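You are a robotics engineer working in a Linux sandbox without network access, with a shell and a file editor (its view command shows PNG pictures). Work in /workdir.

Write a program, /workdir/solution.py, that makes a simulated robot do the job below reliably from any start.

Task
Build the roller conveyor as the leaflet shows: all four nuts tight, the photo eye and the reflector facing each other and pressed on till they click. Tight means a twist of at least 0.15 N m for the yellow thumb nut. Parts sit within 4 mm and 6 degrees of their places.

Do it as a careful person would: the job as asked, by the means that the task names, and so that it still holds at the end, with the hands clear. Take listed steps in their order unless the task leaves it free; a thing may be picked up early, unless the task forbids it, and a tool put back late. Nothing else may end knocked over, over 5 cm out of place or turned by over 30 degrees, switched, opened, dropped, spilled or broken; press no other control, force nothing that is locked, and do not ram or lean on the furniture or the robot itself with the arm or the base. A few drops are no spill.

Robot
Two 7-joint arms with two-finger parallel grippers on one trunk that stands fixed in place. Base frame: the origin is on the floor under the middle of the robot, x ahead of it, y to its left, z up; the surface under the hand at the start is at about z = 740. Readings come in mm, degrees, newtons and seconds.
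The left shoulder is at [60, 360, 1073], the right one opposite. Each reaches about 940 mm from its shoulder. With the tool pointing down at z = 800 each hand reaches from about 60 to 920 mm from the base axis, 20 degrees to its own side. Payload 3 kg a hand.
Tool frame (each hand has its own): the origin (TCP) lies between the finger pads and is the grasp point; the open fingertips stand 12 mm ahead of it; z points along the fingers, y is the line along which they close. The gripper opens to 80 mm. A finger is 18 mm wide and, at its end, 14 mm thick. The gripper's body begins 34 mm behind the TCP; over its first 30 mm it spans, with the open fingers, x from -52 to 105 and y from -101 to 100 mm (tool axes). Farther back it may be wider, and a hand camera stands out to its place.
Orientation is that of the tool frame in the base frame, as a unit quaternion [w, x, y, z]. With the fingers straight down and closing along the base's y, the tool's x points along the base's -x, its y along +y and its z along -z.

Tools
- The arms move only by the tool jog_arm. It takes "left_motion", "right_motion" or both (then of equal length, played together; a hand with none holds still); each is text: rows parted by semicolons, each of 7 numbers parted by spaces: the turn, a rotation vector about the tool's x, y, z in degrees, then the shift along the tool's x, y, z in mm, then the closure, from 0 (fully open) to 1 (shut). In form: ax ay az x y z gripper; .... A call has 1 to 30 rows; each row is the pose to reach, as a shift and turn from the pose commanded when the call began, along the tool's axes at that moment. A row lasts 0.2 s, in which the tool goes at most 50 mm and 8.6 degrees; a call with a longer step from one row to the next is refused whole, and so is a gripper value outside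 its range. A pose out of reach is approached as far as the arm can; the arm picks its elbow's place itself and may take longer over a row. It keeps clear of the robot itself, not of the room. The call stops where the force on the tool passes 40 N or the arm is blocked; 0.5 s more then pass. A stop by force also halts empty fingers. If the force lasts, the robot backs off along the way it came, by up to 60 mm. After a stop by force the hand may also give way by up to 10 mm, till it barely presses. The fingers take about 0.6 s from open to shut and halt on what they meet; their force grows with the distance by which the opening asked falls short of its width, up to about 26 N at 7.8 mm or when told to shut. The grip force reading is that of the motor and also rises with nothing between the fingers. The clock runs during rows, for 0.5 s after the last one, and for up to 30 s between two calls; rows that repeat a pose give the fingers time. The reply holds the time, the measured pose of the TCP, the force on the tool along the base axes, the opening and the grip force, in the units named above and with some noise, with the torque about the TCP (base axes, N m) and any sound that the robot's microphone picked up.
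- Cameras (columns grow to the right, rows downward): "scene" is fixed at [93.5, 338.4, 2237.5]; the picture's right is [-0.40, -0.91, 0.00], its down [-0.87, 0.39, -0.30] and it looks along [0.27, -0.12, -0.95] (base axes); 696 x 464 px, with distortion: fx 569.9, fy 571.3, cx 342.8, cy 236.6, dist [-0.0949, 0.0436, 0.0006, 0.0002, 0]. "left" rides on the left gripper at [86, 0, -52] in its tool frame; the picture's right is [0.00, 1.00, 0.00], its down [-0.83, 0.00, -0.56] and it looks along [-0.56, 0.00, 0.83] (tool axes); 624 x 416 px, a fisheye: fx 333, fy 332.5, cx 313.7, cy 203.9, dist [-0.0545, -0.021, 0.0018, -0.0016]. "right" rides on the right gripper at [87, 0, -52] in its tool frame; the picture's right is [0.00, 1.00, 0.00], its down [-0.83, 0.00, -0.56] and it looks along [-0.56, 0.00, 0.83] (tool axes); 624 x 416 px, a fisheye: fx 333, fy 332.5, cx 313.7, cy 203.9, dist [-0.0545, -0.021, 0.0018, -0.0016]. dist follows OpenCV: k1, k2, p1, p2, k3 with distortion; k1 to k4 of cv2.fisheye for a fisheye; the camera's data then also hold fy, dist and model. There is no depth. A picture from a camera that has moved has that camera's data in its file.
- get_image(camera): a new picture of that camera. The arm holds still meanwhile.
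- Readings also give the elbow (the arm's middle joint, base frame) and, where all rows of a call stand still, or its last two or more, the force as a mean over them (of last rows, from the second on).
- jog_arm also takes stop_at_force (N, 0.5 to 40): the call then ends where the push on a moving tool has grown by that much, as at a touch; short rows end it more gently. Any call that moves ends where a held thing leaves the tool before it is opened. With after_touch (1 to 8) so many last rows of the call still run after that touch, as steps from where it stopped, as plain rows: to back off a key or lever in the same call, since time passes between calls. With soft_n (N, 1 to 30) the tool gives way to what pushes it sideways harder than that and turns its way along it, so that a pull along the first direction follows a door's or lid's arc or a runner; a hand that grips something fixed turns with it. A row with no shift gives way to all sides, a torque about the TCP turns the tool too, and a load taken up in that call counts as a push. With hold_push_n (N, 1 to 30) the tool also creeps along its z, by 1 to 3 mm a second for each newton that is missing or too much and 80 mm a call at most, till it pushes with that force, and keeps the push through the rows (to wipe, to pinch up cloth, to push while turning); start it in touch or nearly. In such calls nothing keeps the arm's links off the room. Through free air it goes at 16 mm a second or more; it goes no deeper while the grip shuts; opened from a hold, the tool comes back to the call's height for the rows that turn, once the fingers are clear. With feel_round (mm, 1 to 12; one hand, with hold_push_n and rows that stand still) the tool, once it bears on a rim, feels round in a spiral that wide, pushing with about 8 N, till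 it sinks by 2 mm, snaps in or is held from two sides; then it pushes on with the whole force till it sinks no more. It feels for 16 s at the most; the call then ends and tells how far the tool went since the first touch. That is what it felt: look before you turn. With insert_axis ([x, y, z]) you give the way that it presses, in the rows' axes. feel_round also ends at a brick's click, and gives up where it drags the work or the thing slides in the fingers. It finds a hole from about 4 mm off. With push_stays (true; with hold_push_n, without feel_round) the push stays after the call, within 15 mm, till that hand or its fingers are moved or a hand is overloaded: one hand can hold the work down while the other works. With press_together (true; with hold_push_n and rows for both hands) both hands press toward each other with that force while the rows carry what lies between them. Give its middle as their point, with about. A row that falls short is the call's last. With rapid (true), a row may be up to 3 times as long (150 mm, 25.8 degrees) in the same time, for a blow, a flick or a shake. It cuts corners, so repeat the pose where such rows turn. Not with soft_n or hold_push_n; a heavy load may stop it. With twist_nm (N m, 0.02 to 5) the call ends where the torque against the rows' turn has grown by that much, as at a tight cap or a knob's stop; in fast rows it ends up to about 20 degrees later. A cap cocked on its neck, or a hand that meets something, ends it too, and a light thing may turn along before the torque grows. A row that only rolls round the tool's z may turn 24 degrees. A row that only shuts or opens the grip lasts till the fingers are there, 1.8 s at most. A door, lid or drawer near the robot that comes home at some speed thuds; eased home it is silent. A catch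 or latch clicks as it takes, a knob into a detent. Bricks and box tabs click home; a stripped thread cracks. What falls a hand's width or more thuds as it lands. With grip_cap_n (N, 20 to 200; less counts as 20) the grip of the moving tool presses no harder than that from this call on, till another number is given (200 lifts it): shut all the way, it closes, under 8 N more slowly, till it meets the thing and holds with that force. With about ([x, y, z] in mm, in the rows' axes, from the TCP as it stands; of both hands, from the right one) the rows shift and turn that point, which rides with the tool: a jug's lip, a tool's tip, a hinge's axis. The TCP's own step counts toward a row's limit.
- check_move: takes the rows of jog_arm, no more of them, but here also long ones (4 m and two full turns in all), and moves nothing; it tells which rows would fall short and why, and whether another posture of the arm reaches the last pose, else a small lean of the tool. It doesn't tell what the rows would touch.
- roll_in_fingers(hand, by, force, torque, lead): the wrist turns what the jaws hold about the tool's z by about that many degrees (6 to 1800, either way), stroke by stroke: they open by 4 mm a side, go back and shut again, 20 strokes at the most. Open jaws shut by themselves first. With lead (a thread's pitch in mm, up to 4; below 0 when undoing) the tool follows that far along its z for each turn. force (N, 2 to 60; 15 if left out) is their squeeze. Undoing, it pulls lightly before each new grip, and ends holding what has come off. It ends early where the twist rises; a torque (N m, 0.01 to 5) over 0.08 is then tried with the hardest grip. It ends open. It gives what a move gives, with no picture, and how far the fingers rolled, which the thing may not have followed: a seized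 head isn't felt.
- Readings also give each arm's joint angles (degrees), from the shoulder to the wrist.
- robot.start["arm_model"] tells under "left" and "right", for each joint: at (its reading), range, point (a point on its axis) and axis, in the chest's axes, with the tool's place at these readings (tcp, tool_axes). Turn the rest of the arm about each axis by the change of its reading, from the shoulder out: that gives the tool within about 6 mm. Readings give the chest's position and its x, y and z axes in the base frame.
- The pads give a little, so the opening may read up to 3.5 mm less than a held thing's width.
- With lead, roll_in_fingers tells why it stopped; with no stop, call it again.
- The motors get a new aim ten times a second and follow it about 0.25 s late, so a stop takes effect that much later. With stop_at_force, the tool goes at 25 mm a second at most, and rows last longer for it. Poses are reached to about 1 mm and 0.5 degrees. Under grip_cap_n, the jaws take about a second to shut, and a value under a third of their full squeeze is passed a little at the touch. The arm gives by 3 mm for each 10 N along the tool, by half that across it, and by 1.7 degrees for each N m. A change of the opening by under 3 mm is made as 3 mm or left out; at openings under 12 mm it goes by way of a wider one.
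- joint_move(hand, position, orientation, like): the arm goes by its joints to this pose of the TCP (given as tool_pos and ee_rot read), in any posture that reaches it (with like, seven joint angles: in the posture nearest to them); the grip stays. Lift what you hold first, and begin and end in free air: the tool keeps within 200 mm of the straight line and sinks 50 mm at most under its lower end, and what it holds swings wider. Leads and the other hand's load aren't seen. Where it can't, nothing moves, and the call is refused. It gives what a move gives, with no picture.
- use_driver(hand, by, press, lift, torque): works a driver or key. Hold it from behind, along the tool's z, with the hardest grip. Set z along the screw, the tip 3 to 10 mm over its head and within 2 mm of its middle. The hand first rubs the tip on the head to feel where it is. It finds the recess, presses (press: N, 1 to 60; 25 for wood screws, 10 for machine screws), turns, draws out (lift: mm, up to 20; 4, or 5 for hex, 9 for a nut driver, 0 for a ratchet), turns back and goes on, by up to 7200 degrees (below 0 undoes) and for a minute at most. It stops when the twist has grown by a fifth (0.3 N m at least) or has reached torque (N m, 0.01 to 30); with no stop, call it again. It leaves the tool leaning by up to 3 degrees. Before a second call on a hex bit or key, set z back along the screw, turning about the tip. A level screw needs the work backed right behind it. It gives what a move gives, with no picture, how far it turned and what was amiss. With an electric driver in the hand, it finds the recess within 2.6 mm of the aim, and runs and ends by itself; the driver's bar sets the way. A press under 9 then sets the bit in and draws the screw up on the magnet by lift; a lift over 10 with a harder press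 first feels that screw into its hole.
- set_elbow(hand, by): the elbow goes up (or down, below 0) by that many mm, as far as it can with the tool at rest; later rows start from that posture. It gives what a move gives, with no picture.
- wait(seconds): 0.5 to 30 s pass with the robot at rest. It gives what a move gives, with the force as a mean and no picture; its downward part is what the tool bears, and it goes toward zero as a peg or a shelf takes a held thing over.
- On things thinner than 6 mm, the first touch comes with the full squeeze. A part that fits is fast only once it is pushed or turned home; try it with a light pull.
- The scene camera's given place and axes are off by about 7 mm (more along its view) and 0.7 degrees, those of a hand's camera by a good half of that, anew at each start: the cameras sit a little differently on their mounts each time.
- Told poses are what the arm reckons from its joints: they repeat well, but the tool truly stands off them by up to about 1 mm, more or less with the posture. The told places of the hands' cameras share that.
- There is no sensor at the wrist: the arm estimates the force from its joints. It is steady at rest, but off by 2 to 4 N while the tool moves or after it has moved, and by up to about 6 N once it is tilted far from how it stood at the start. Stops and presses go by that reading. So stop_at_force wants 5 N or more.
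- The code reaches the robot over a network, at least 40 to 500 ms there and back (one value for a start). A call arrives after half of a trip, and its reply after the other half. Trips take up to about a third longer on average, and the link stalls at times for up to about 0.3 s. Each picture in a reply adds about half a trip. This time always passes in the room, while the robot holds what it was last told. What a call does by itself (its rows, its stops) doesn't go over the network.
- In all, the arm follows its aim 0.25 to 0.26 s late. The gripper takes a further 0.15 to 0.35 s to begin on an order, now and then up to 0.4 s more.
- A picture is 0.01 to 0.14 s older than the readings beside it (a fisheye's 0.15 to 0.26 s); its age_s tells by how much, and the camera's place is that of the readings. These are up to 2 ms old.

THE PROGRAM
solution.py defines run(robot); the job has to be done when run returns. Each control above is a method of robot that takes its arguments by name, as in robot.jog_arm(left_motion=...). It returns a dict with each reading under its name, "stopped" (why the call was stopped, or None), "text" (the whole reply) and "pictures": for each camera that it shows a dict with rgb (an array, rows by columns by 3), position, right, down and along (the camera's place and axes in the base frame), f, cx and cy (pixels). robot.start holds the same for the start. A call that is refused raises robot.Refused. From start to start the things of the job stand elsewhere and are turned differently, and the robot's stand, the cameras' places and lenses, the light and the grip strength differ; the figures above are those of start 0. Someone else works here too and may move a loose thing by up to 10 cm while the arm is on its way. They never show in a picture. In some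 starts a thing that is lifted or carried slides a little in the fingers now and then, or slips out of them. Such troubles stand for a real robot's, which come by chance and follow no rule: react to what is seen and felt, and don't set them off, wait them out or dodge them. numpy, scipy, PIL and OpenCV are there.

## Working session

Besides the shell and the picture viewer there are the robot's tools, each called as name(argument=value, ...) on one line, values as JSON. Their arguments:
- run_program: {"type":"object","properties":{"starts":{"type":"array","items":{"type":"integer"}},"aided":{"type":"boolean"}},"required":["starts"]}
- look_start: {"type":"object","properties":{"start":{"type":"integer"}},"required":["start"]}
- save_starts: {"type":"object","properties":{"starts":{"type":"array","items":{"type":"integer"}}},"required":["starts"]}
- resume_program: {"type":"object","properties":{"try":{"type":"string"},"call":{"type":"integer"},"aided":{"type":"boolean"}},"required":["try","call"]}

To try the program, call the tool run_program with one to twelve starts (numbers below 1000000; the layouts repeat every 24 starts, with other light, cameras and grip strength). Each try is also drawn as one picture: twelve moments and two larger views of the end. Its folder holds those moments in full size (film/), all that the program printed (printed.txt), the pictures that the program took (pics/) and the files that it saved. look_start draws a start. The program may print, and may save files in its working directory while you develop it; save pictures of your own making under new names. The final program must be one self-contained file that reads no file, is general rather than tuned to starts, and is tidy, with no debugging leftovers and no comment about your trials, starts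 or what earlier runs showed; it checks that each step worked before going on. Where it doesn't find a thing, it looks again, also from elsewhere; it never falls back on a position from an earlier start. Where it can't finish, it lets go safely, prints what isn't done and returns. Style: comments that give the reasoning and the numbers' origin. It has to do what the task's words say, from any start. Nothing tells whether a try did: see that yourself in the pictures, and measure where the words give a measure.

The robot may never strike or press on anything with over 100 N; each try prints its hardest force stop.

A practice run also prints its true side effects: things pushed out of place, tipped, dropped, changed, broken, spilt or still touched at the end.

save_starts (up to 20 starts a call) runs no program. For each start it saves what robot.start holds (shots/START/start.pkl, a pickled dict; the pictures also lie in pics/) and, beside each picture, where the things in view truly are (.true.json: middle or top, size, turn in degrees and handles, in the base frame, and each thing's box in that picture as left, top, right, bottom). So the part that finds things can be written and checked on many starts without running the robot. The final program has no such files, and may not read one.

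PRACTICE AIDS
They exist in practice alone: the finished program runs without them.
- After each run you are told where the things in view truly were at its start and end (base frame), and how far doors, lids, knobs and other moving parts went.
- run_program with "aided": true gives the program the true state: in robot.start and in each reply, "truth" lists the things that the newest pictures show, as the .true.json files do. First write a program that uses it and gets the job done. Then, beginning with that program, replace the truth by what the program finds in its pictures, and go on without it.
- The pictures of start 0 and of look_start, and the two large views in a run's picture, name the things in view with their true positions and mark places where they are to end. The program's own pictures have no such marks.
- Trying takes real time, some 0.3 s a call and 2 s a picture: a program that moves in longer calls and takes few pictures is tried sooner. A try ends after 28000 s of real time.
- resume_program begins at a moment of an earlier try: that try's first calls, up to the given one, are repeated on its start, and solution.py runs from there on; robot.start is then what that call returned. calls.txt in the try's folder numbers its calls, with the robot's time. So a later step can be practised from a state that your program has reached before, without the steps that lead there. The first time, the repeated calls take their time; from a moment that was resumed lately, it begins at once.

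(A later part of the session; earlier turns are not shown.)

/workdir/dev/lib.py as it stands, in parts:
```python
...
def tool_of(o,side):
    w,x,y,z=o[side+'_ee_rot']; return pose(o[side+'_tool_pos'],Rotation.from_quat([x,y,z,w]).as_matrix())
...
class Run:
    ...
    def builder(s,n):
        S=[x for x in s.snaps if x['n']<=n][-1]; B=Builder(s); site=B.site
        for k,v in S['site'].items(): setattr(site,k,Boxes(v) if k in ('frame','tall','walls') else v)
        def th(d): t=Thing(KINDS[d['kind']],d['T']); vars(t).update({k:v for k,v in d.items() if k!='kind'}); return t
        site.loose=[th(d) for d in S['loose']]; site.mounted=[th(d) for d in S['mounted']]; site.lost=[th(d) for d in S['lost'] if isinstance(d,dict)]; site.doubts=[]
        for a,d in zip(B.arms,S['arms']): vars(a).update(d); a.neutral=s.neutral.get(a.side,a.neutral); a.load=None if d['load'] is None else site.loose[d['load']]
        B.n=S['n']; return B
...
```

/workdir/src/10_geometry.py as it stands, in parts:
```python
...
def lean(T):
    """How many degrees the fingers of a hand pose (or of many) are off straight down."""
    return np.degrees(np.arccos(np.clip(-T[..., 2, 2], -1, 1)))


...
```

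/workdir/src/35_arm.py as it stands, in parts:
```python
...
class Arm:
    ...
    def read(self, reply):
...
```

```bash
cd /workdir; cat > dev/q.py <<'E'
exec(open('/workdir/dev/lib.py').read())
def show(r,a,b,side):
    R=Run(r); B=R.builder(a); print(r,'bench',B.site.bench[0][:3,3],B.site.bench[1])
    for n in range(a,b):
        name,args,o=R.replies[n]
        if isinstance(o,dict) and side+'_elbow' in o:
            print(n,name,o[side+'_tool_pos'],'lean %.0f'%lean(tool_of(o,side)),np.round(o[side+'_joint angles']),o[side+'_width'],(o['stopped'] or '')[:100],'|',' '.join(l for l in o['text'].split('\n') if 'short' in l or 'reach' in l)[:200])
show('031_start64',830,841,'right'); show('031_start55',592,612,'left')
E
OMP_NUM_THREADS=1 python dev/q.py
```

```text
031_start64 bench [686.59 -40.45 740.  ] [346. 598.   0.]
831 jog_arm [388.3, -236.9, 784.0] lean 45 [ 32.  24.  -1. 137. -27.  62. -12.] 49.7  | 
832 jog_arm [388.1, -236.9, 758.6] lean 45 [ 32.  28.  -1. 136. -27.  59. -11.] 49.7  | 
833 jog_arm [388.0, -236.9, 758.7] lean 45 [ 32.  28.  -1. 136. -27.  59. -11.] 28.2  | 
834 jog_arm [387.8, -236.8, 778.7] lean 45 [ 31.  25.  -0. 137. -27.  61. -12.] 28.2  | 
835 jog_arm [388.3, -237.4, 860.5] lean 45 [ 31.  12.   1. 139. -24.  70. -16.] 28.2  | 
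836 jog_arm [424.7, -143.9, 861.0] lean 45 [ 35.  23.   4. 122. -20.  78. -14.] 28.2  | 
837 joint_move [402.0, -18.6, 868.7] lean 32 [ 33.  17.   4. 128.  32.  57. -71.] 28.2  | 
838 joint_move [474.0, 1.1, 905.8] lean 42 [  32.   12.    4.  133.   76.   36. -120.] 0.0 stopped (right hand): the held thing left the tool; the commanded pose is now the measured one | 
839 joint_move [416.6, -62.0, 919.0] lean 25 [ 35.   4.  -2. 137.  31.  51. -70.] 0.0  | 
840 joint_move [408.0, -199.9, 942.0] lean 27 [ 33.  -3.  -3. 141. -14.  66. -21.] 0.0  | 
031_start55 bench [585.87   8.95 740.  ] [347. 598.   0.]
592 joint_move [380.4, 419.9, 1100.3] lean 10 [ -9. -35.  -0. 146.  -2.  79.  -9.] 80.1  | 
593 joint_move [380.2, 420.0, 1100.4] lean 10 [ -9. -35.  -0. 146.  -2.  79.  -9.] 80.1  | 
594 joint_move [263.3, 239.6, 1059.8] lean 0 [ -8. -74.  33. 166.  31.  85.   9.] 80.1  | 
595 jog_arm [264.5, 238.6, 954.0] lean 0 [-26. -99.  67. 174.  68. 101. -10.] 80.1  | left hand out of reach, approached as far as the arm can: row 4 (row 4: joint 2, 4 at its end (1 is at the shoulder); short by 5.0 mm and 0.0 degrees)
596 jog_arm [264.6, 238.6, 954.1] lean 0 [-26. -99.  67. 174.  68. 101. -10.] 47.0  | 
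597 wait [264.6, 238.6, 954.1] lean 0 [-26. -99.  67. 174.  68. 101. -10.] 47.0  | 
599 jog_arm [266.6, 238.2, 946.4] lean 1 [-26. -99.  69. 174.  70. 101. -10.] 47.0  | left hand out of reach, approached as far as the arm can: row 1 (row 1: joint 2, 4 at its end (1 is at the shoulder); short by 10.0 mm and 0.0 degrees)
600 wait [266.7, 238.3, 946.3] lean 1 [-26. -99.  69. 174.  70. 101. -10.] 47.0  | 
602 jog_arm [268.1, 237.1, 939.1] lean 1 [-26. -99.  71. 174.  72. 101. -10.] 47.0  | left hand out of reach, approached as far as the arm can: row 2 (row 2: joint 2, 4 at its end (1 is at the shoulder); short by 8.0 mm and 0.0 degrees)
603 jog_arm [269.7, 235.8, 930.4] lean 1 [-27. -98.  74. 174.  74. 101. -11.] 47.0  | left hand out of reach, approached as far as the arm can: row 2 (row 2: joint 2, 4 at its end (1 is at the shoulder); short by 11.0 mm and 0.0 degrees)
604 jog_arm [271.0, 235.8, 923.0] lean 1 [-26. -99.  76. 174.  76. 101. -11.] 47.0  | left hand out of reach, approached as far as the arm can: row 2 (row 2: joint 2, 4 at its end (1 is at the shoulder); short by 10.0 mm and 0.0 degrees)
605 jog_arm [271.7, 235.3, 918.8] lean 1 [-26. -98.  77. 174.  77. 101. -10.] 47.0  | left hand out of reach, approached as far as the arm can: row 1 (row 1: joint 2, 4 at its end (1 is at the shoulder); short by 5.0 mm and 0.0 degrees)
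606 jog_arm [272.6, 234.8, 911.9] lean 2 [-27. -99.  79. 174.  79. 101. -10.] 47.0  | left hand out of reach, approached as far as the arm can: row 2 (row 2: joint 2, 4 at its end (1 is at the shoulder); short by 9.0 mm and 0.0 degrees)
607 jog_arm [272.9, 234.7, 910.5] lean 2 [-26. -99.  79. 174.  79. 101. -10.] 47.0  | 
608 jog_arm [272.5, 233.9, 909.1] lean 2 [-26. -98.  80. 174.  80. 101. -10.] 47.0  | 
609 jog_arm [272.5, 233.9, 909.0] lean 2 [-26. -98.  80. 174.  80. 101. -10.] 47.0  | 
610 jog_arm [280.7, 230.8, 1027.6] lean 2 [-28. -83.  50. 164.  49.  95.  -6.] 47.0  | 
611 jog_arm [283.6, 230.2, 1075.7] lean 2 [-31. -82.  44. 158.  43.  98.  -6.] 47.0  | 
```

```bash
cd /workdir && wc -l src/*.py && cat src/10_geometry.py src/15_sizes.py src/20_camera.py src/25_solids.py
```

```text
    86 src/10_geometry.py
    13 src/15_sizes.py
   115 src/20_camera.py
   107 src/25_solids.py
    72 src/30_kin.py
   148 src/35_arm.py
   117 src/40_plate.py
   194 src/45_shapes.py
   116 src/50_parts.py
   146 src/55_search.py
   322 src/60_planner.py
    54 src/65_pilot.py
   232 src/70_lookout.py
   278 src/80_builder.py
  2000 total
from collections import Counter, namedtuple
from contextlib import contextmanager, suppress
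from functools import cache, cached_property
from itertools import product

import numpy as np
import cv2
from scipy import ndimage
from scipy.optimize import least_squares
from scipy.spatial.transform import Rotation

X, Y, Z = np.eye(3)
CORNERS = np.array(list(product((-1, 1), repeat=3)))


def rot(axis, degrees):
    return Rotation.from_rotvec(np.asarray(axis, float) * np.radians(degrees)).as_matrix()


def turn_vector(R):
    return np.degrees(Rotation.from_matrix(R).as_rotvec())


def pose(p=(0, 0, 0), R=None):
    T = np.eye(4)
    T[:3, 3] = p
    if R is not None:
        T[:3, :3] = R
    return T


def nudge(v):
    """The pose of a shift v[:3] (mm) with a rotation vector v[3:] (degrees)."""
    return pose(v[:3], rot(v[3:6], 1))


def inv(T):
    return pose(-T[:3, :3].T @ T[:3, 3], T[:3, :3].T)


def apply(T, points):
    return np.asarray(points, float) @ T[:3, :3].T + T[:3, 3]


def shifted(T, d):
    return pose(T[:3, 3] + d, T[:3, :3])


def raised(T, level):
    return shifted(T, max(level - T[2, 3], 0) * Z)


def apart(A, B):
    """How far two poses lie apart, in mm and in degrees."""
    return norm(A[:3, 3] - B[:3, 3]), norm(turn_vector(A[:3, :3] @ B[:3, :3].T))


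def heading(v):
    return np.degrees(np.arctan2(v[1], v[0]))


def wrap(degrees, period=360):
    return (degrees + period / 2) % period - period / 2


def norm(v):
    return np.linalg.norm(v, axis=-1)


def hand_down(yaw=0.0, pitch=0.0):
    """Fingers down with the camera looking toward `yaw`; `pitch` swings the fingers that way too."""
    return rot(Z, yaw) @ rot(Y, -pitch) @ np.diag([-1.0, 1.0, -1.0])


def lean(T):
    """How many degrees the fingers of a hand pose (or of many) are off straight down."""
    return np.degrees(np.arccos(np.clip(-T[..., 2, 2], -1, 1)))


def level_frame(T):
    """Upright axes at a thing, with x along whichever of its own axes lies flattest."""
    return pose(T[:3, 3], rot(Z, heading(T[:3, 0] if abs(T[2, 0]) < 0.8 else T[:3, 2])))


def unit(v):
    return v / np.maximum(norm(v), 1e-9)[..., None]
BENCH = 740.0           # height of the bench top, as the task gives it

# The frame, measured from close pictures. Its origin is the middle of the plate's hole grid,
# x runs across the conveyor (away from the robot), y along it (to the left), z up.
PITCH = 12.7                                    # the plate has 15 x 28 square holes at half an inch
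HOLE_X, HOLE_Y = (np.arange(15) - 7) * PITCH, (np.arange(28) - 13.5) * PITCH
PLATE_LEVEL = 11.3                              # of the holes above the bench
BAR_X, BAR_TOP, AXLE = 52.0, 58.7, 50.7         # the two side bars, 12 thick, and the rollers' height
SLOT_Y = 150.0 - 38.0 * np.arange(8)            # roller slots, from the left
STOP_Y, STOP_SEAT = -150.0, 36.6                # the end stop's slot, and its underside when seated
STUD_Y, STUD_TOP = (131.0, -97.0), 81.2
POST_X, POST_Y, POST_SEAT, POST_TOP = 85.0, -40.0, 64.7, 73.0
LEAFLET_LEAN = 28.3                             # degrees back from upright
class View:
    """A picture with its lens; T carries the camera's axes (right, down, along) into the base frame."""

    def __init__(self, picture):
        self.rgb = np.ascontiguousarray(picture["rgb"][..., :3])
        u, _, vt = np.linalg.svd(np.array([picture[k] for k in ("right", "down", "along")], float).T)
        self.told = pose(picture["position"], u @ vt)
        self.T = self.told.copy()
        self.focal = np.array([picture["f"], picture.get("fy", picture["f"])], float)
        self.centre = np.array([picture["cx"], picture["cy"]], float)
        self.dist = np.array(picture["dist"], float)
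        self.size = np.array(self.rgb.shape[1::-1])
        self.tool, self.opening = np.eye(4), 80.0       # the hand's pose and opening tell what it hides
        self.neutral = None

    @cached_property
    def tint(self):
        return tints(self.rgb, self.neutral)

    @cached_property
    def smooth(self):
        return cv2.GaussianBlur(self.rgb.astype(np.float32), (0, 0), 0.6)

    @property
    def eye(self):
        return self.T[:3, 3]

    def bend(self, angle):
        k, a2 = self.dist, angle * angle
        return 1 + a2 * (k[0] + a2 * (k[1] + a2 * (k[2] + a2 * k[3])))

    def project(self, points, T=None):
        T = self.T if T is None else T
        q = (np.asarray(points, float) - T[:3, 3]) @ T[:3, :3]
        r = np.maximum(np.hypot(q[..., 0], q[..., 1]), 1e-9)
        angle = np.arctan2(r, q[..., 2])
        inside = np.minimum(angle, 1.2)             # the lens polynomial folds back farther out
        scale = (inside * self.bend(inside) + angle - inside) / r
        return q[..., :2] * scale[..., None] * self.focal + self.centre

    def rays(self, uv):
        d = (np.asarray(uv, float) - self.centre) / self.focal
        r = np.maximum(norm(d), 1e-9)
        angle = r
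        for _ in range(12):
            angle = r / self.bend(np.minimum(angle, 1.2))
        q = np.concatenate([d * (np.sin(angle) / r)[..., None], np.cos(angle)[..., None]], -1)
        return q @ self.T[:3, :3].T

    def on_level(self, uv, z):
        d = self.rays(uv)
        return self.eye + d * ((z - self.eye[2]) / np.minimum(d[..., 2], -1e-6))[..., None]

    def inside(self, uv, margin=3):
        """Within the picture and within the lens's bright circle, which ends at about 0.98 rad."""
        return ((uv >= margin) & (uv <= self.size - 1 - margin)).all(-1) & (norm((uv - self.centre) / self.focal) < 0.93)

    def sees(self, points, screens=None):
        """Whether each point is in the picture, and behind neither the hand nor one of the boxes `screens`."""
        seen = self.inside(self.project(points))
        screens = hand_screens(self.opening).moved(self.tool) + (screens or Boxes())
        seen[seen] = ~screens.hide(self.eye, points[seen])
        return seen

    def sample(self, image, uv, smooth=cv2.INTER_LINEAR):
        flat = uv.astype(np.float32).reshape(-1, uv.shape[-2], 2)
        out = cv2.remap(image, flat[..., 0], flat[..., 1], smooth, borderMode=cv2.BORDER_CONSTANT)
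        return out.reshape(uv.shape[:-1] + image.shape[2:])


def sheet(T, xs, ys):
    """The points (x, y, 0) of the frame T as a raster: rows go with x, columns with y."""
    return T[:3, 3] + np.asarray(xs)[:, None, None] * T[:3, 0] + np.asarray(ys)[None, :, None] * T[:3, 1]


ANY, BENCH_BLUE, BLUE, PLAIN, GREY, WHITE, BLACK, YELLOW, RED, ORANGE, WOOD = range(11)


def shades(rgb):
    """Log red over green, log blue over green and log green: the first two don't change with the light."""
    r, g, b = np.log(cv2.GaussianBlur(rgb.astype(np.float32), (0, 0), 0.7) + 1).transpose(2, 0, 1)
    return np.stack([r - g, b - g, g], -1)


def camera_shade(views, plate):
    """How one camera renders things: its colour cast by the plate's bare metal, its brightness by the bench."""
    metal = sheet(plate, HOLE_X[1:] - PITCH / 2, HOLE_Y[1:] - PITCH / 2)
    ground = sheet(shifted(plate, -PLATE_LEVEL * Z), np.arange(-240, 90, 6.0), np.r_[-480:-200:6.0, 200:480:6.0])
    metal, ground = (np.median(np.vstack([v.sample(shades(v.rgb), v.project(points))[v.sees(points)] for v in views]), 0)
                     for points in (metal, ground))
    return np.array([metal[0] + 0.05, metal[1], ground[2]], np.float32)     # the metal is a little less red than white


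def tints(rgb, neutral):
    """For each pixel, how much it looks like each of the colours above, from 0 to 1.

    The bounds lie midway between the colours that the parts show. The bench, 0.19 less red and
    0.18 bluer than white, is the measure of lightness in each picture."""
    shade = shades(rgb) - neutral
    on_bench = (np.abs(shade[..., :2] - (-0.19, 0.18)) < 0.07).all(-1) & (shade[..., 2] > -1.2)
    light = shade[..., 2] - (np.median(shade[on_bench, 2]) if on_bench.sum() > 3000 else 0)
    redness = shade[..., 0]
    warmth = redness - shade[..., 1]
    hue = redness / np.maximum(warmth, 0.2)

    def above(value, bound, blur):
        return np.clip(0.5 + (value - bound) / blur, 0, 1)

    plain = above(warmth, -0.18, 0.16) * above(-warmth, -0.3, 0.2)
    warm = above(warmth, 0.45, 0.3)
    amber = above(hue, 0.25, 0.1) * above(-hue, -0.68, 0.15)
    return [0 * light, above(-warmth, 0.18, 0.16) * above(warmth, -0.68, 0.25), above(-warmth, 0.68, 0.25), plain,
            plain * above(light, -0.55, 0.3) * above(-light, -0.68, 0.2), plain * above(light, 0.35, 0.3),
            plain * above(-light, 0.1, 0.4), warm * above(-hue, -0.25, 0.1), warm * above(hue, 0.68, 0.15),
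            amber * above(redness, 0.41, 0.12), amber * above(warmth, 0.3, 0.2) * above(-redness, -0.52, 0.12)]
class Boxes:
    """A set of boxes, each a pose and three half sizes: what a hand may hit and what hides things."""

    def __init__(self, items=()):
        self.items = list(items)

    def __add__(self, other):
        return Boxes(self.items + other.items)

    @cached_property
    def arrays(self):
        return np.array([B for B, _ in self.items]).reshape(-1, 4, 4), np.array([h for _, h in self.items]).reshape(-1, 3)

    def moved(self, T):
        return Boxes((T @ B, half) for B, half in self.items)

    def near(self, point, reach):
        B, half = self.arrays
        outside = np.abs(np.einsum("kj,kji->ki", point - B[:, :3, 3], B[:, :3, :3])) - half
        return Boxes(item for item, d in zip(self.items, norm(np.maximum(outside, 0))) if d < reach)

    def gap(self, points):
        """The distance from each point to the nearest box, below zero inside one."""
        nearest = np.full(points.shape[:-1], 1e3, np.float32)
        for B, half in self.items:
            d = np.abs((points - B[:3, 3]) @ B[:3, :3]) - half
            nearest = np.minimum(nearest, norm(np.maximum(d, 0)) + np.minimum(d.max(-1), 0))
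        return nearest

    def clearance(self, poses, obstacles, enough=20.0):
        """How far these boxes keep from the obstacles at each of the poses, by separating axes."""
        least = np.full(len(poses), enough)
        if not len(poses):
            return least
        A, mine = self.arrays
        A = poses[:, None] @ A
        middle = A[..., :3, 3].mean((0, 1))
        for B, half in obstacles.near(middle, (norm(A[..., :3, 3] - middle) + norm(mine)).max() + enough).items:
            t = (A[..., :3, 3] - B[:3, 3]) @ B[:3, :3]
            n, m = np.nonzero(norm(np.maximum(np.abs(t) - half, 0)) - norm(mine) < least[:, None])
            R = A[n, m, :3, :3].transpose(0, 2, 1) @ B[:3, :3]
            axes = np.concatenate([np.broadcast_to(np.eye(3), R.shape), R] + [np.cross(e, R) for e in (X, Y, Z)], 1)
            apart = (np.abs(axes @ t[n, m, :, None]) - np.abs(axes @ R.transpose(0, 2, 1)) @ mine[m, :, None])[..., 0]
            apart = (apart - np.abs(axes) @ half - 1e-3) / (norm(axes) + 1e-6)
            np.minimum.at(least, n, apart.max(1))
        return least

    def hide(self, eye, points, grow=0.0):
        """Whether the line of sight to each point passes through a box."""
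        rays = (points - eye).reshape(-1, 3)
        directions, hidden = unit(rays), np.zeros(len(rays), bool)
        for B, half in self.items:
            middle, radius = B[:3, 3] - eye, norm(half + grow)
            toward = np.flatnonzero(directions @ middle > np.sqrt(norm(middle) ** 2 - radius ** 2)
                                    if norm(middle) > radius else ~hidden)
            if len(toward):
                start, step = -middle @ B[:3, :3], rays[toward] @ B[:3, :3] + 1e-9
                a, b = (-half - grow - start) / step, (half + grow - start) / step
                enter, leave = np.minimum(a, b).max(-1), np.maximum(a, b).min(-1)
                hidden[toward] |= (enter < leave) & (leave > 0) & (enter < 1)
        return hidden.reshape(points.shape[:-1])


def box(xs, ys, zs):
    spans = np.array([xs, ys, zs], float)
    return pose(spans.mean(1)), np.abs(spans[:, 1] - spans[:, 0]) / 2


def frame_boxes():
    items = [box((-95.5, 95.5), (-178, 178), (-PLATE_LEVEL, 0.5))]
    for s in (-1, 1):
        items.append(box((46 * s, 58 * s), (-166, 166), (28.7, BAR_TOP)))
        items.append(box((79 * s, 91 * s), (POST_Y - 8, POST_Y + 8), (0, POST_TOP)))
        items += [box((49 * s, 55 * s), (y - 3, y + 3), (BAR_TOP, STUD_TOP)) for y in STUD_Y]
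        items += [box((47 * s, 57 * s), (y - 5, y + 5), (0, 28.7)) for y in (-152, 0, 152)]
    return Boxes(items)


def leaflet_boxes(T):
    """The sheet, and behind it the prop that it leans on."""
    prop = Boxes([box((20, 195), (-211, 211), (0, 35)), box((110, 195), (-211, 211), (0, 205))])
    return Boxes([box((0, 3), (-211, 211), (0, 297))]).moved(T) + prop.moved(T @ pose(R=rot(Y, -LEAFLET_LEAN)))


def hand_boxes(opening):
    """The hand in its tool frame, measured by touch. The pads are exact; the rest carries 2 mm of margin."""
    items = [box((-21, 21), (-103, 103), (-60, -32.5)), box((-26.5, 26.5), (-103, 103), (-107, -56)),
             box((-54, -20), (-19, 19), (-100, -42.5)), box((-48, 48), (-48, 48), (-215, -95)),
             box((20, 85), (-11, 11), (-100, -69)),                                             # the camera's bracket
             (pose((93, 0, -66), rot(Y, -34)), np.array([14.5, 17, 14.5]))]                     # and its housing
    for s in (-1, 1):
        y = opening / 2
        items += [box((-9, 9), (s * y, s * (y + 14)), (-7, 12)),
                  box((-11, 11), (s * y, s * (y + 18)), (-13, -7)),
                  box((-11, 11), (s * y, s * (y + 27)), (-34, -13))]
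    return Boxes(items)


def hand_screens(opening):
    """The fingers and the hand's body as its own camera sees them, a little enlarged."""
    items = [box((-25, 25), (-105, 105), (-110, -32))]
    for s in (-1, 1):
        y = opening / 2
        items += [box((-10.5, 10.5), (s * (y - 0.5), s * (y + 16)), (-9, 13.5)),
                  box((-12, 12), (s * (y + 4), s * (y + 23)), (-20, -7)),
                  box((-12, 12), (s * (y - 2), s * (y + 30)), (-34, -20))]
    return Boxes(items)
```

```bash
cd /workdir && cat src/30_kin.py src/35_arm.py
```

```text
class Kinematics:
    """The arm's chain as robot.start describes it, for choosing postures and foreseeing reach."""

    def __init__(self, model, chest):
        self.at = np.array(model["at"], float)
        self.low, self.high = np.array(model["range"], float).T
        self.axis = np.array(model["axis"], float) @ chest[:3, :3].T
        self.axis /= norm(self.axis)[:, None]
        self.point = apply(chest, model["point"])
        u, _, vt = np.linalg.svd(np.array(model["tool_axes"], float).T)
        self.tool = chest @ pose(model["tcp"], u @ vt)
        self.shoulder = self.point[0]
        self.sense = np.sign(self.axis[0, 2])       # the left arm counts its turns mirrored
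        self.cross = np.array([np.cross(np.eye(3), a) for a in self.axis])

    def forward(self, q):
        """For postures (n, 7): the tool's place and axes, and each joint's point and axis."""
        angle = np.radians(q - self.at)
        R, t = np.tile(np.eye(3), (len(q), 1, 1)), np.zeros((len(q), 3))
        points, axes = [], []
        for j, K in enumerate(self.cross):
            points.append(R @ self.point[j] + t)
            axes.append(R @ self.axis[j])
            a = angle[:, j, None, None]
            R = R @ (np.eye(3) + np.sin(a) * K + (1 - np.cos(a)) * (K @ K))
            t = points[-1] - R @ self.point[j]
        return R @ self.tool[:3, 3] + t, R @ self.tool[:3, :3], np.stack(points, 1), np.stack(axes, 1)

    def poses(self, q):
        return np.array([pose(p, R) for p, R in zip(*self.forward(q)[:2])])

    def solve(self, T, seed=None):
        """Postures for the poses T (n, 4, 4) with the elbow upright, and whether each is reached."""
        p, R = T[:, :3, 3], T[:, :3, :3]
        if seed is None:
            out = p - self.shoulder
            azimuth = np.degrees(np.arctan2(out[:, 1], out[:, 0]))
            yaw = np.degrees(np.arctan2(-R[:, 0, 1], R[:, 1, 1]))
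            middle = (self.low[6] + self.high[6]) / 2
            q = np.tile([0.0, 20, 0, 120, 0, 45, 0], (len(T), 1))
            q[:, 0] = self.sense * azimuth
            q[:, 6] = middle + wrap(self.sense * (azimuth - yaw) - middle)
        else:
            q = np.tile(np.asarray(seed, float), (len(T), 1))
        low, high = self.low + 4, self.high - 4
        high[3] -= 4                                # a folded forearm would meet the upper arm
        low[3] += 22                                # a straight elbow leaves no reach to correct with
        for step in range(40):
            tp, tR, points, axes = self.forward(q)
            error = np.hstack([(p - tp) / 300, Rotation.from_matrix(R @ tR.transpose(0, 2, 1)).as_rotvec()])
            J = np.concatenate([np.cross(axes, tp[:, None] - points) / 300, axes], 2).transpose(0, 2, 1)
            # The spare freedom keeps joint 3 near zero, which holds the elbow over the arm, off the walls.
            weight = np.array([0, 0, 0.06, 0, 0.015, 0, 0]) * (1 if step < 30 else 0.05)
            H = J.transpose(0, 2, 1) @ J + np.diag(weight ** 2 + 1e-3)
            g = np.einsum("nij,ni->nj", J, error) - weight ** 2 * np.radians(q)
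            pinned = ((q <= low) & (g < 0)) | ((q >= high) & (g > 0))
            H += pinned[:, :, None] * np.eye(7) * 1e3
            dq = np.degrees(np.linalg.solve(H, g[..., None])[..., 0])
            q = np.clip(q + dq * np.minimum(1, 20 / np.maximum(np.abs(dq).max(1, keepdims=True), 1e-9)), low, high)
        return q, norm(error) < 0.004

    def strain(self, q):
        """A cost for postures near a limit or with a twisted wrist, where the robot swings the elbow far out."""
        slack = np.minimum(q - self.low - 22 * (np.arange(7) == 3), self.high - q)
        wrist = q[:, 6] - (self.low[6] + self.high[6]) / 2
        return ((np.maximum(30 - slack, 0) / 20) ** 2).sum(1) + (q[:, 2] / 25) ** 2 + (q[:, 4] / 60) ** 2 + (wrist / 300) ** 2

    def gap(self, q, obstacles):
        """How far the forearm and the wrist keep from the obstacles, as balls that are largest at the elbow."""
        p, R, points, _ = self.forward(q)
        forearm = points[:, 3, None] + np.linspace(0, 1, 6)[:, None] * (points[:, 4] - points[:, 3])[:, None]
        return (obstacles.gap(np.concatenate([forearm, (p - 215 * R[..., 2])[:, None]], 1)) - (130, 115, 90, 65, 65, 65, 65)).min(1)
class Setback(Exception):
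    """A step did not go as planned; a fresh look and another try may mend it."""


class GivenUp(Exception):
    """A step cannot be done, so the later ones must not be begun."""


class Arm:
    """One arm with its hand and camera. Poses are in the base frame, less this arm's own bias."""

    def __init__(self, robot, side):
        start = robot.start
        self.robot, self.side = robot, side
        self.kin = Kinematics(start["arm_model"][side], pose(start["chest position"], np.array(start["chest axes"]).T))
        self.bias = np.zeros(3)
        self.closure = 0.0
        self.neutral = None             # how this hand's camera renders a plain grey
        self.load = self.grip = None    # the thing in the fingers, and its pose in the tool frame
        self.read(start)
        self.aim = self.T.copy()        # the commanded pose, from which the robot counts its rows
        self.told_mount = inv(self.T) @ View(start["pictures"][side]).told
        self.mount = self.told_mount.copy()

    def read(self, reply):
        w, x, y, z = reply[self.side + "_ee_rot"]
        self.T = pose(np.add(reply[self.side + "_tool_pos"], self.bias), Rotation.from_quat([x, y, z, w]).as_matrix())
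        self.q = np.array(reply[self.side + "_joint angles"], float)
        self.force = np.array(reply[self.side + "_ft_force"], float)
        self.width = float(reply[self.side + "_width"])
        self.heard = " ".join(line for line in reply["text"].split("\n") if line.startswith("heard"))
        self.reply = reply
        return reply["stopped"]

    def play(self, rows, **options):
        text = "; ".join(" ".join(f"{v:.3f}" for v in row) for row in rows)
        try:
            return self.read(self.robot.jog_arm(**{self.side + "_motion": text}, **options))
        except self.robot.Refused as refusal:
            raise Setback(f"a move of the {self.side} arm was refused: {refusal}") from refusal

    def glide(self, T, speed=100.0, **options):
        """A straight move at `speed` mm/s, where a degree counts as 4 mm; returns why it stopped, if it did."""
        while True:
            step = inv(self.aim) @ T
            whole = np.r_[turn_vector(step[:3, :3]), step[:3, 3]]
            n = int(max(norm(whole[3:]), 4 * norm(whole[:3])) / (0.2 * speed)) + 1
            rows = [np.r_[whole * k / n, self.closure] for k in range(1, min(n, 30) + 1)]
            stopped = self.play(rows, **options)
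            self.aim = self.aim @ nudge(np.r_[rows[-1][3:6], rows[-1][:3]])
            if stopped:
                self.resync()
            if stopped or n <= 30:
                return stopped

    def resync(self):
        """After a call that ended where it chose, the robot counts its rows from about where it stands."""
        turned = norm(turn_vector(self.T[:3, :3] @ self.aim[:3, :3].T)) > 1
        self.aim = pose(self.T[:3, 3], (self.T if turned else self.aim)[:3, :3])

    def move(self, T, speed=100.0, **options):
        stopped = self.glide(T, speed, **options)
        if stopped:
            raise Setback(f"the {self.side} arm was stopped: {stopped}")

    def settle(self, T, tolerance):
        """Goes to T so that the fingers or their load stand within the tolerance, as seen from above.

        Each move ends off by some tenths of a mm, mostly by chance: so it corrects by a part and goes anew."""
        points = apply(self.grip, self.load.kind.corners) if self.load else 10 * CORNERS
        offset = np.zeros(6)
        for attempt in range(8):
            guard = {"stop_at_force": 12} if self.load and not attempt else {}      # a seat may be taken already
            self.move(pose(T[:3, 3] + offset[:3] + attempt % 2 * Z, rot(offset[3:], 1) @ T[:3, :3]), 50, **guard)
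            if norm((apply(T, points) - apply(self.T, points))[:, :2]).max() < tolerance + 0.04 * attempt:
                break
            offset = 0.6 * (offset + np.r_[(T - self.T)[:3, 3], turn_vector(T[:3, :3] @ self.T[:3, :3].T)])

    def lower(self, level, force, speed=15.0):
        """Straight down to the height `level`, or till it bears with the force; returns why it stopped, if it did."""
        return self.glide(shifted(self.aim, (level - self.aim[2, 3]) * Z), speed, stop_at_force=force)

    def feel_in(self, force):
        """From a rim that the load bears on: feels round for the hole, and presses down into it."""
        self.play([np.r_[np.zeros(6), self.closure]] * 2, hold_push_n=force, feel_round=3, insert_axis=(-self.aim[2, :3]).tolist())
        self.resync()

    def turned(self, degrees):
        return self.aim @ pose(R=rot(Z, degrees))

    def roll(self, degrees):
        """Runs a nut down its thread (M6, so a pitch of 1 mm), stroke by stroke. It ends with the fingers open."""
        stopped = self.read(self.robot.roll_in_fingers(hand=self.side, by=degrees, force=15, torque=0.25, lead=1.0))
        self.resync()
        self.closure = 1 - self.width / 80
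        return stopped

    def wring(self):
        """Grips a nut hard and turns on till the pads slip. Returns the twist that the nut has taken, in N m.

        Under load the reading scatters by 0.1 N m and fades within seconds. So it is taken after each of
        several short steps, and against that after a like step with open fingers."""
        opening, twists = self.width, []
        self.move(self.turned(-30))
        for step in range(7):
            self.move(self.turned(7), 40)
            twists.append(self.reply[self.side + "_moment"][2])
            if step == 0:
                self.fingers(0)
        self.fingers(opening)
        return np.mean(twists[2:]) - twists[0]

    def is_held_fast(self):
        """A light pull: whether the load keeps the hand from rising."""
        level = self.T[2, 3]
        self.glide(shifted(self.aim, 5 * Z), 8, stop_at_force=10)
        fast = self.T[2, 3] < level + 1.5
        self.move(shifted(self.aim, (level - self.aim[2, 3]) * Z * fast), 20)
        return fast

    def swing(self, T, q):
        """Through free air by the joints, into the posture q."""
        x, y, z, w = Rotation.from_matrix(T[:3, :3]).as_quat()
        try:
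            stopped = self.read(self.robot.joint_move(hand=self.side, position=(T[:3, 3] - self.bias).tolist(),
                                                      orientation=[w, x, y, z], like=np.asarray(q).tolist()))
        except self.robot.Refused:
            return self.move(T, 150)
        self.aim = T.copy()
        if stopped:
            self.resync()
            raise Setback(f"the {self.side} arm was stopped: {stopped}")

    def fingers(self, opening):
        self.closure = 1 - opening / 80
        self.play([np.r_[np.zeros(6), self.closure]] * 2)

    def look(self):
        self.read(self.robot.wait(seconds=0.5))     # a picture is up to 0.26 s old, and has to show the hand at rest
        view = View(self.robot.get_image(camera=self.side)["pictures"][self.side])
        view.tool = shifted(view.told @ inv(self.told_mount), self.bias)
        view.T = view.tool @ self.mount
        view.opening, view.neutral = self.width, self.neutral
        return view

    def body(self):
        """The hand with what it holds, in the tool frame."""
        return hand_boxes(self.width) + (self.load.kind.shape.boxes.moved(self.grip) if self.load else Boxes())
```

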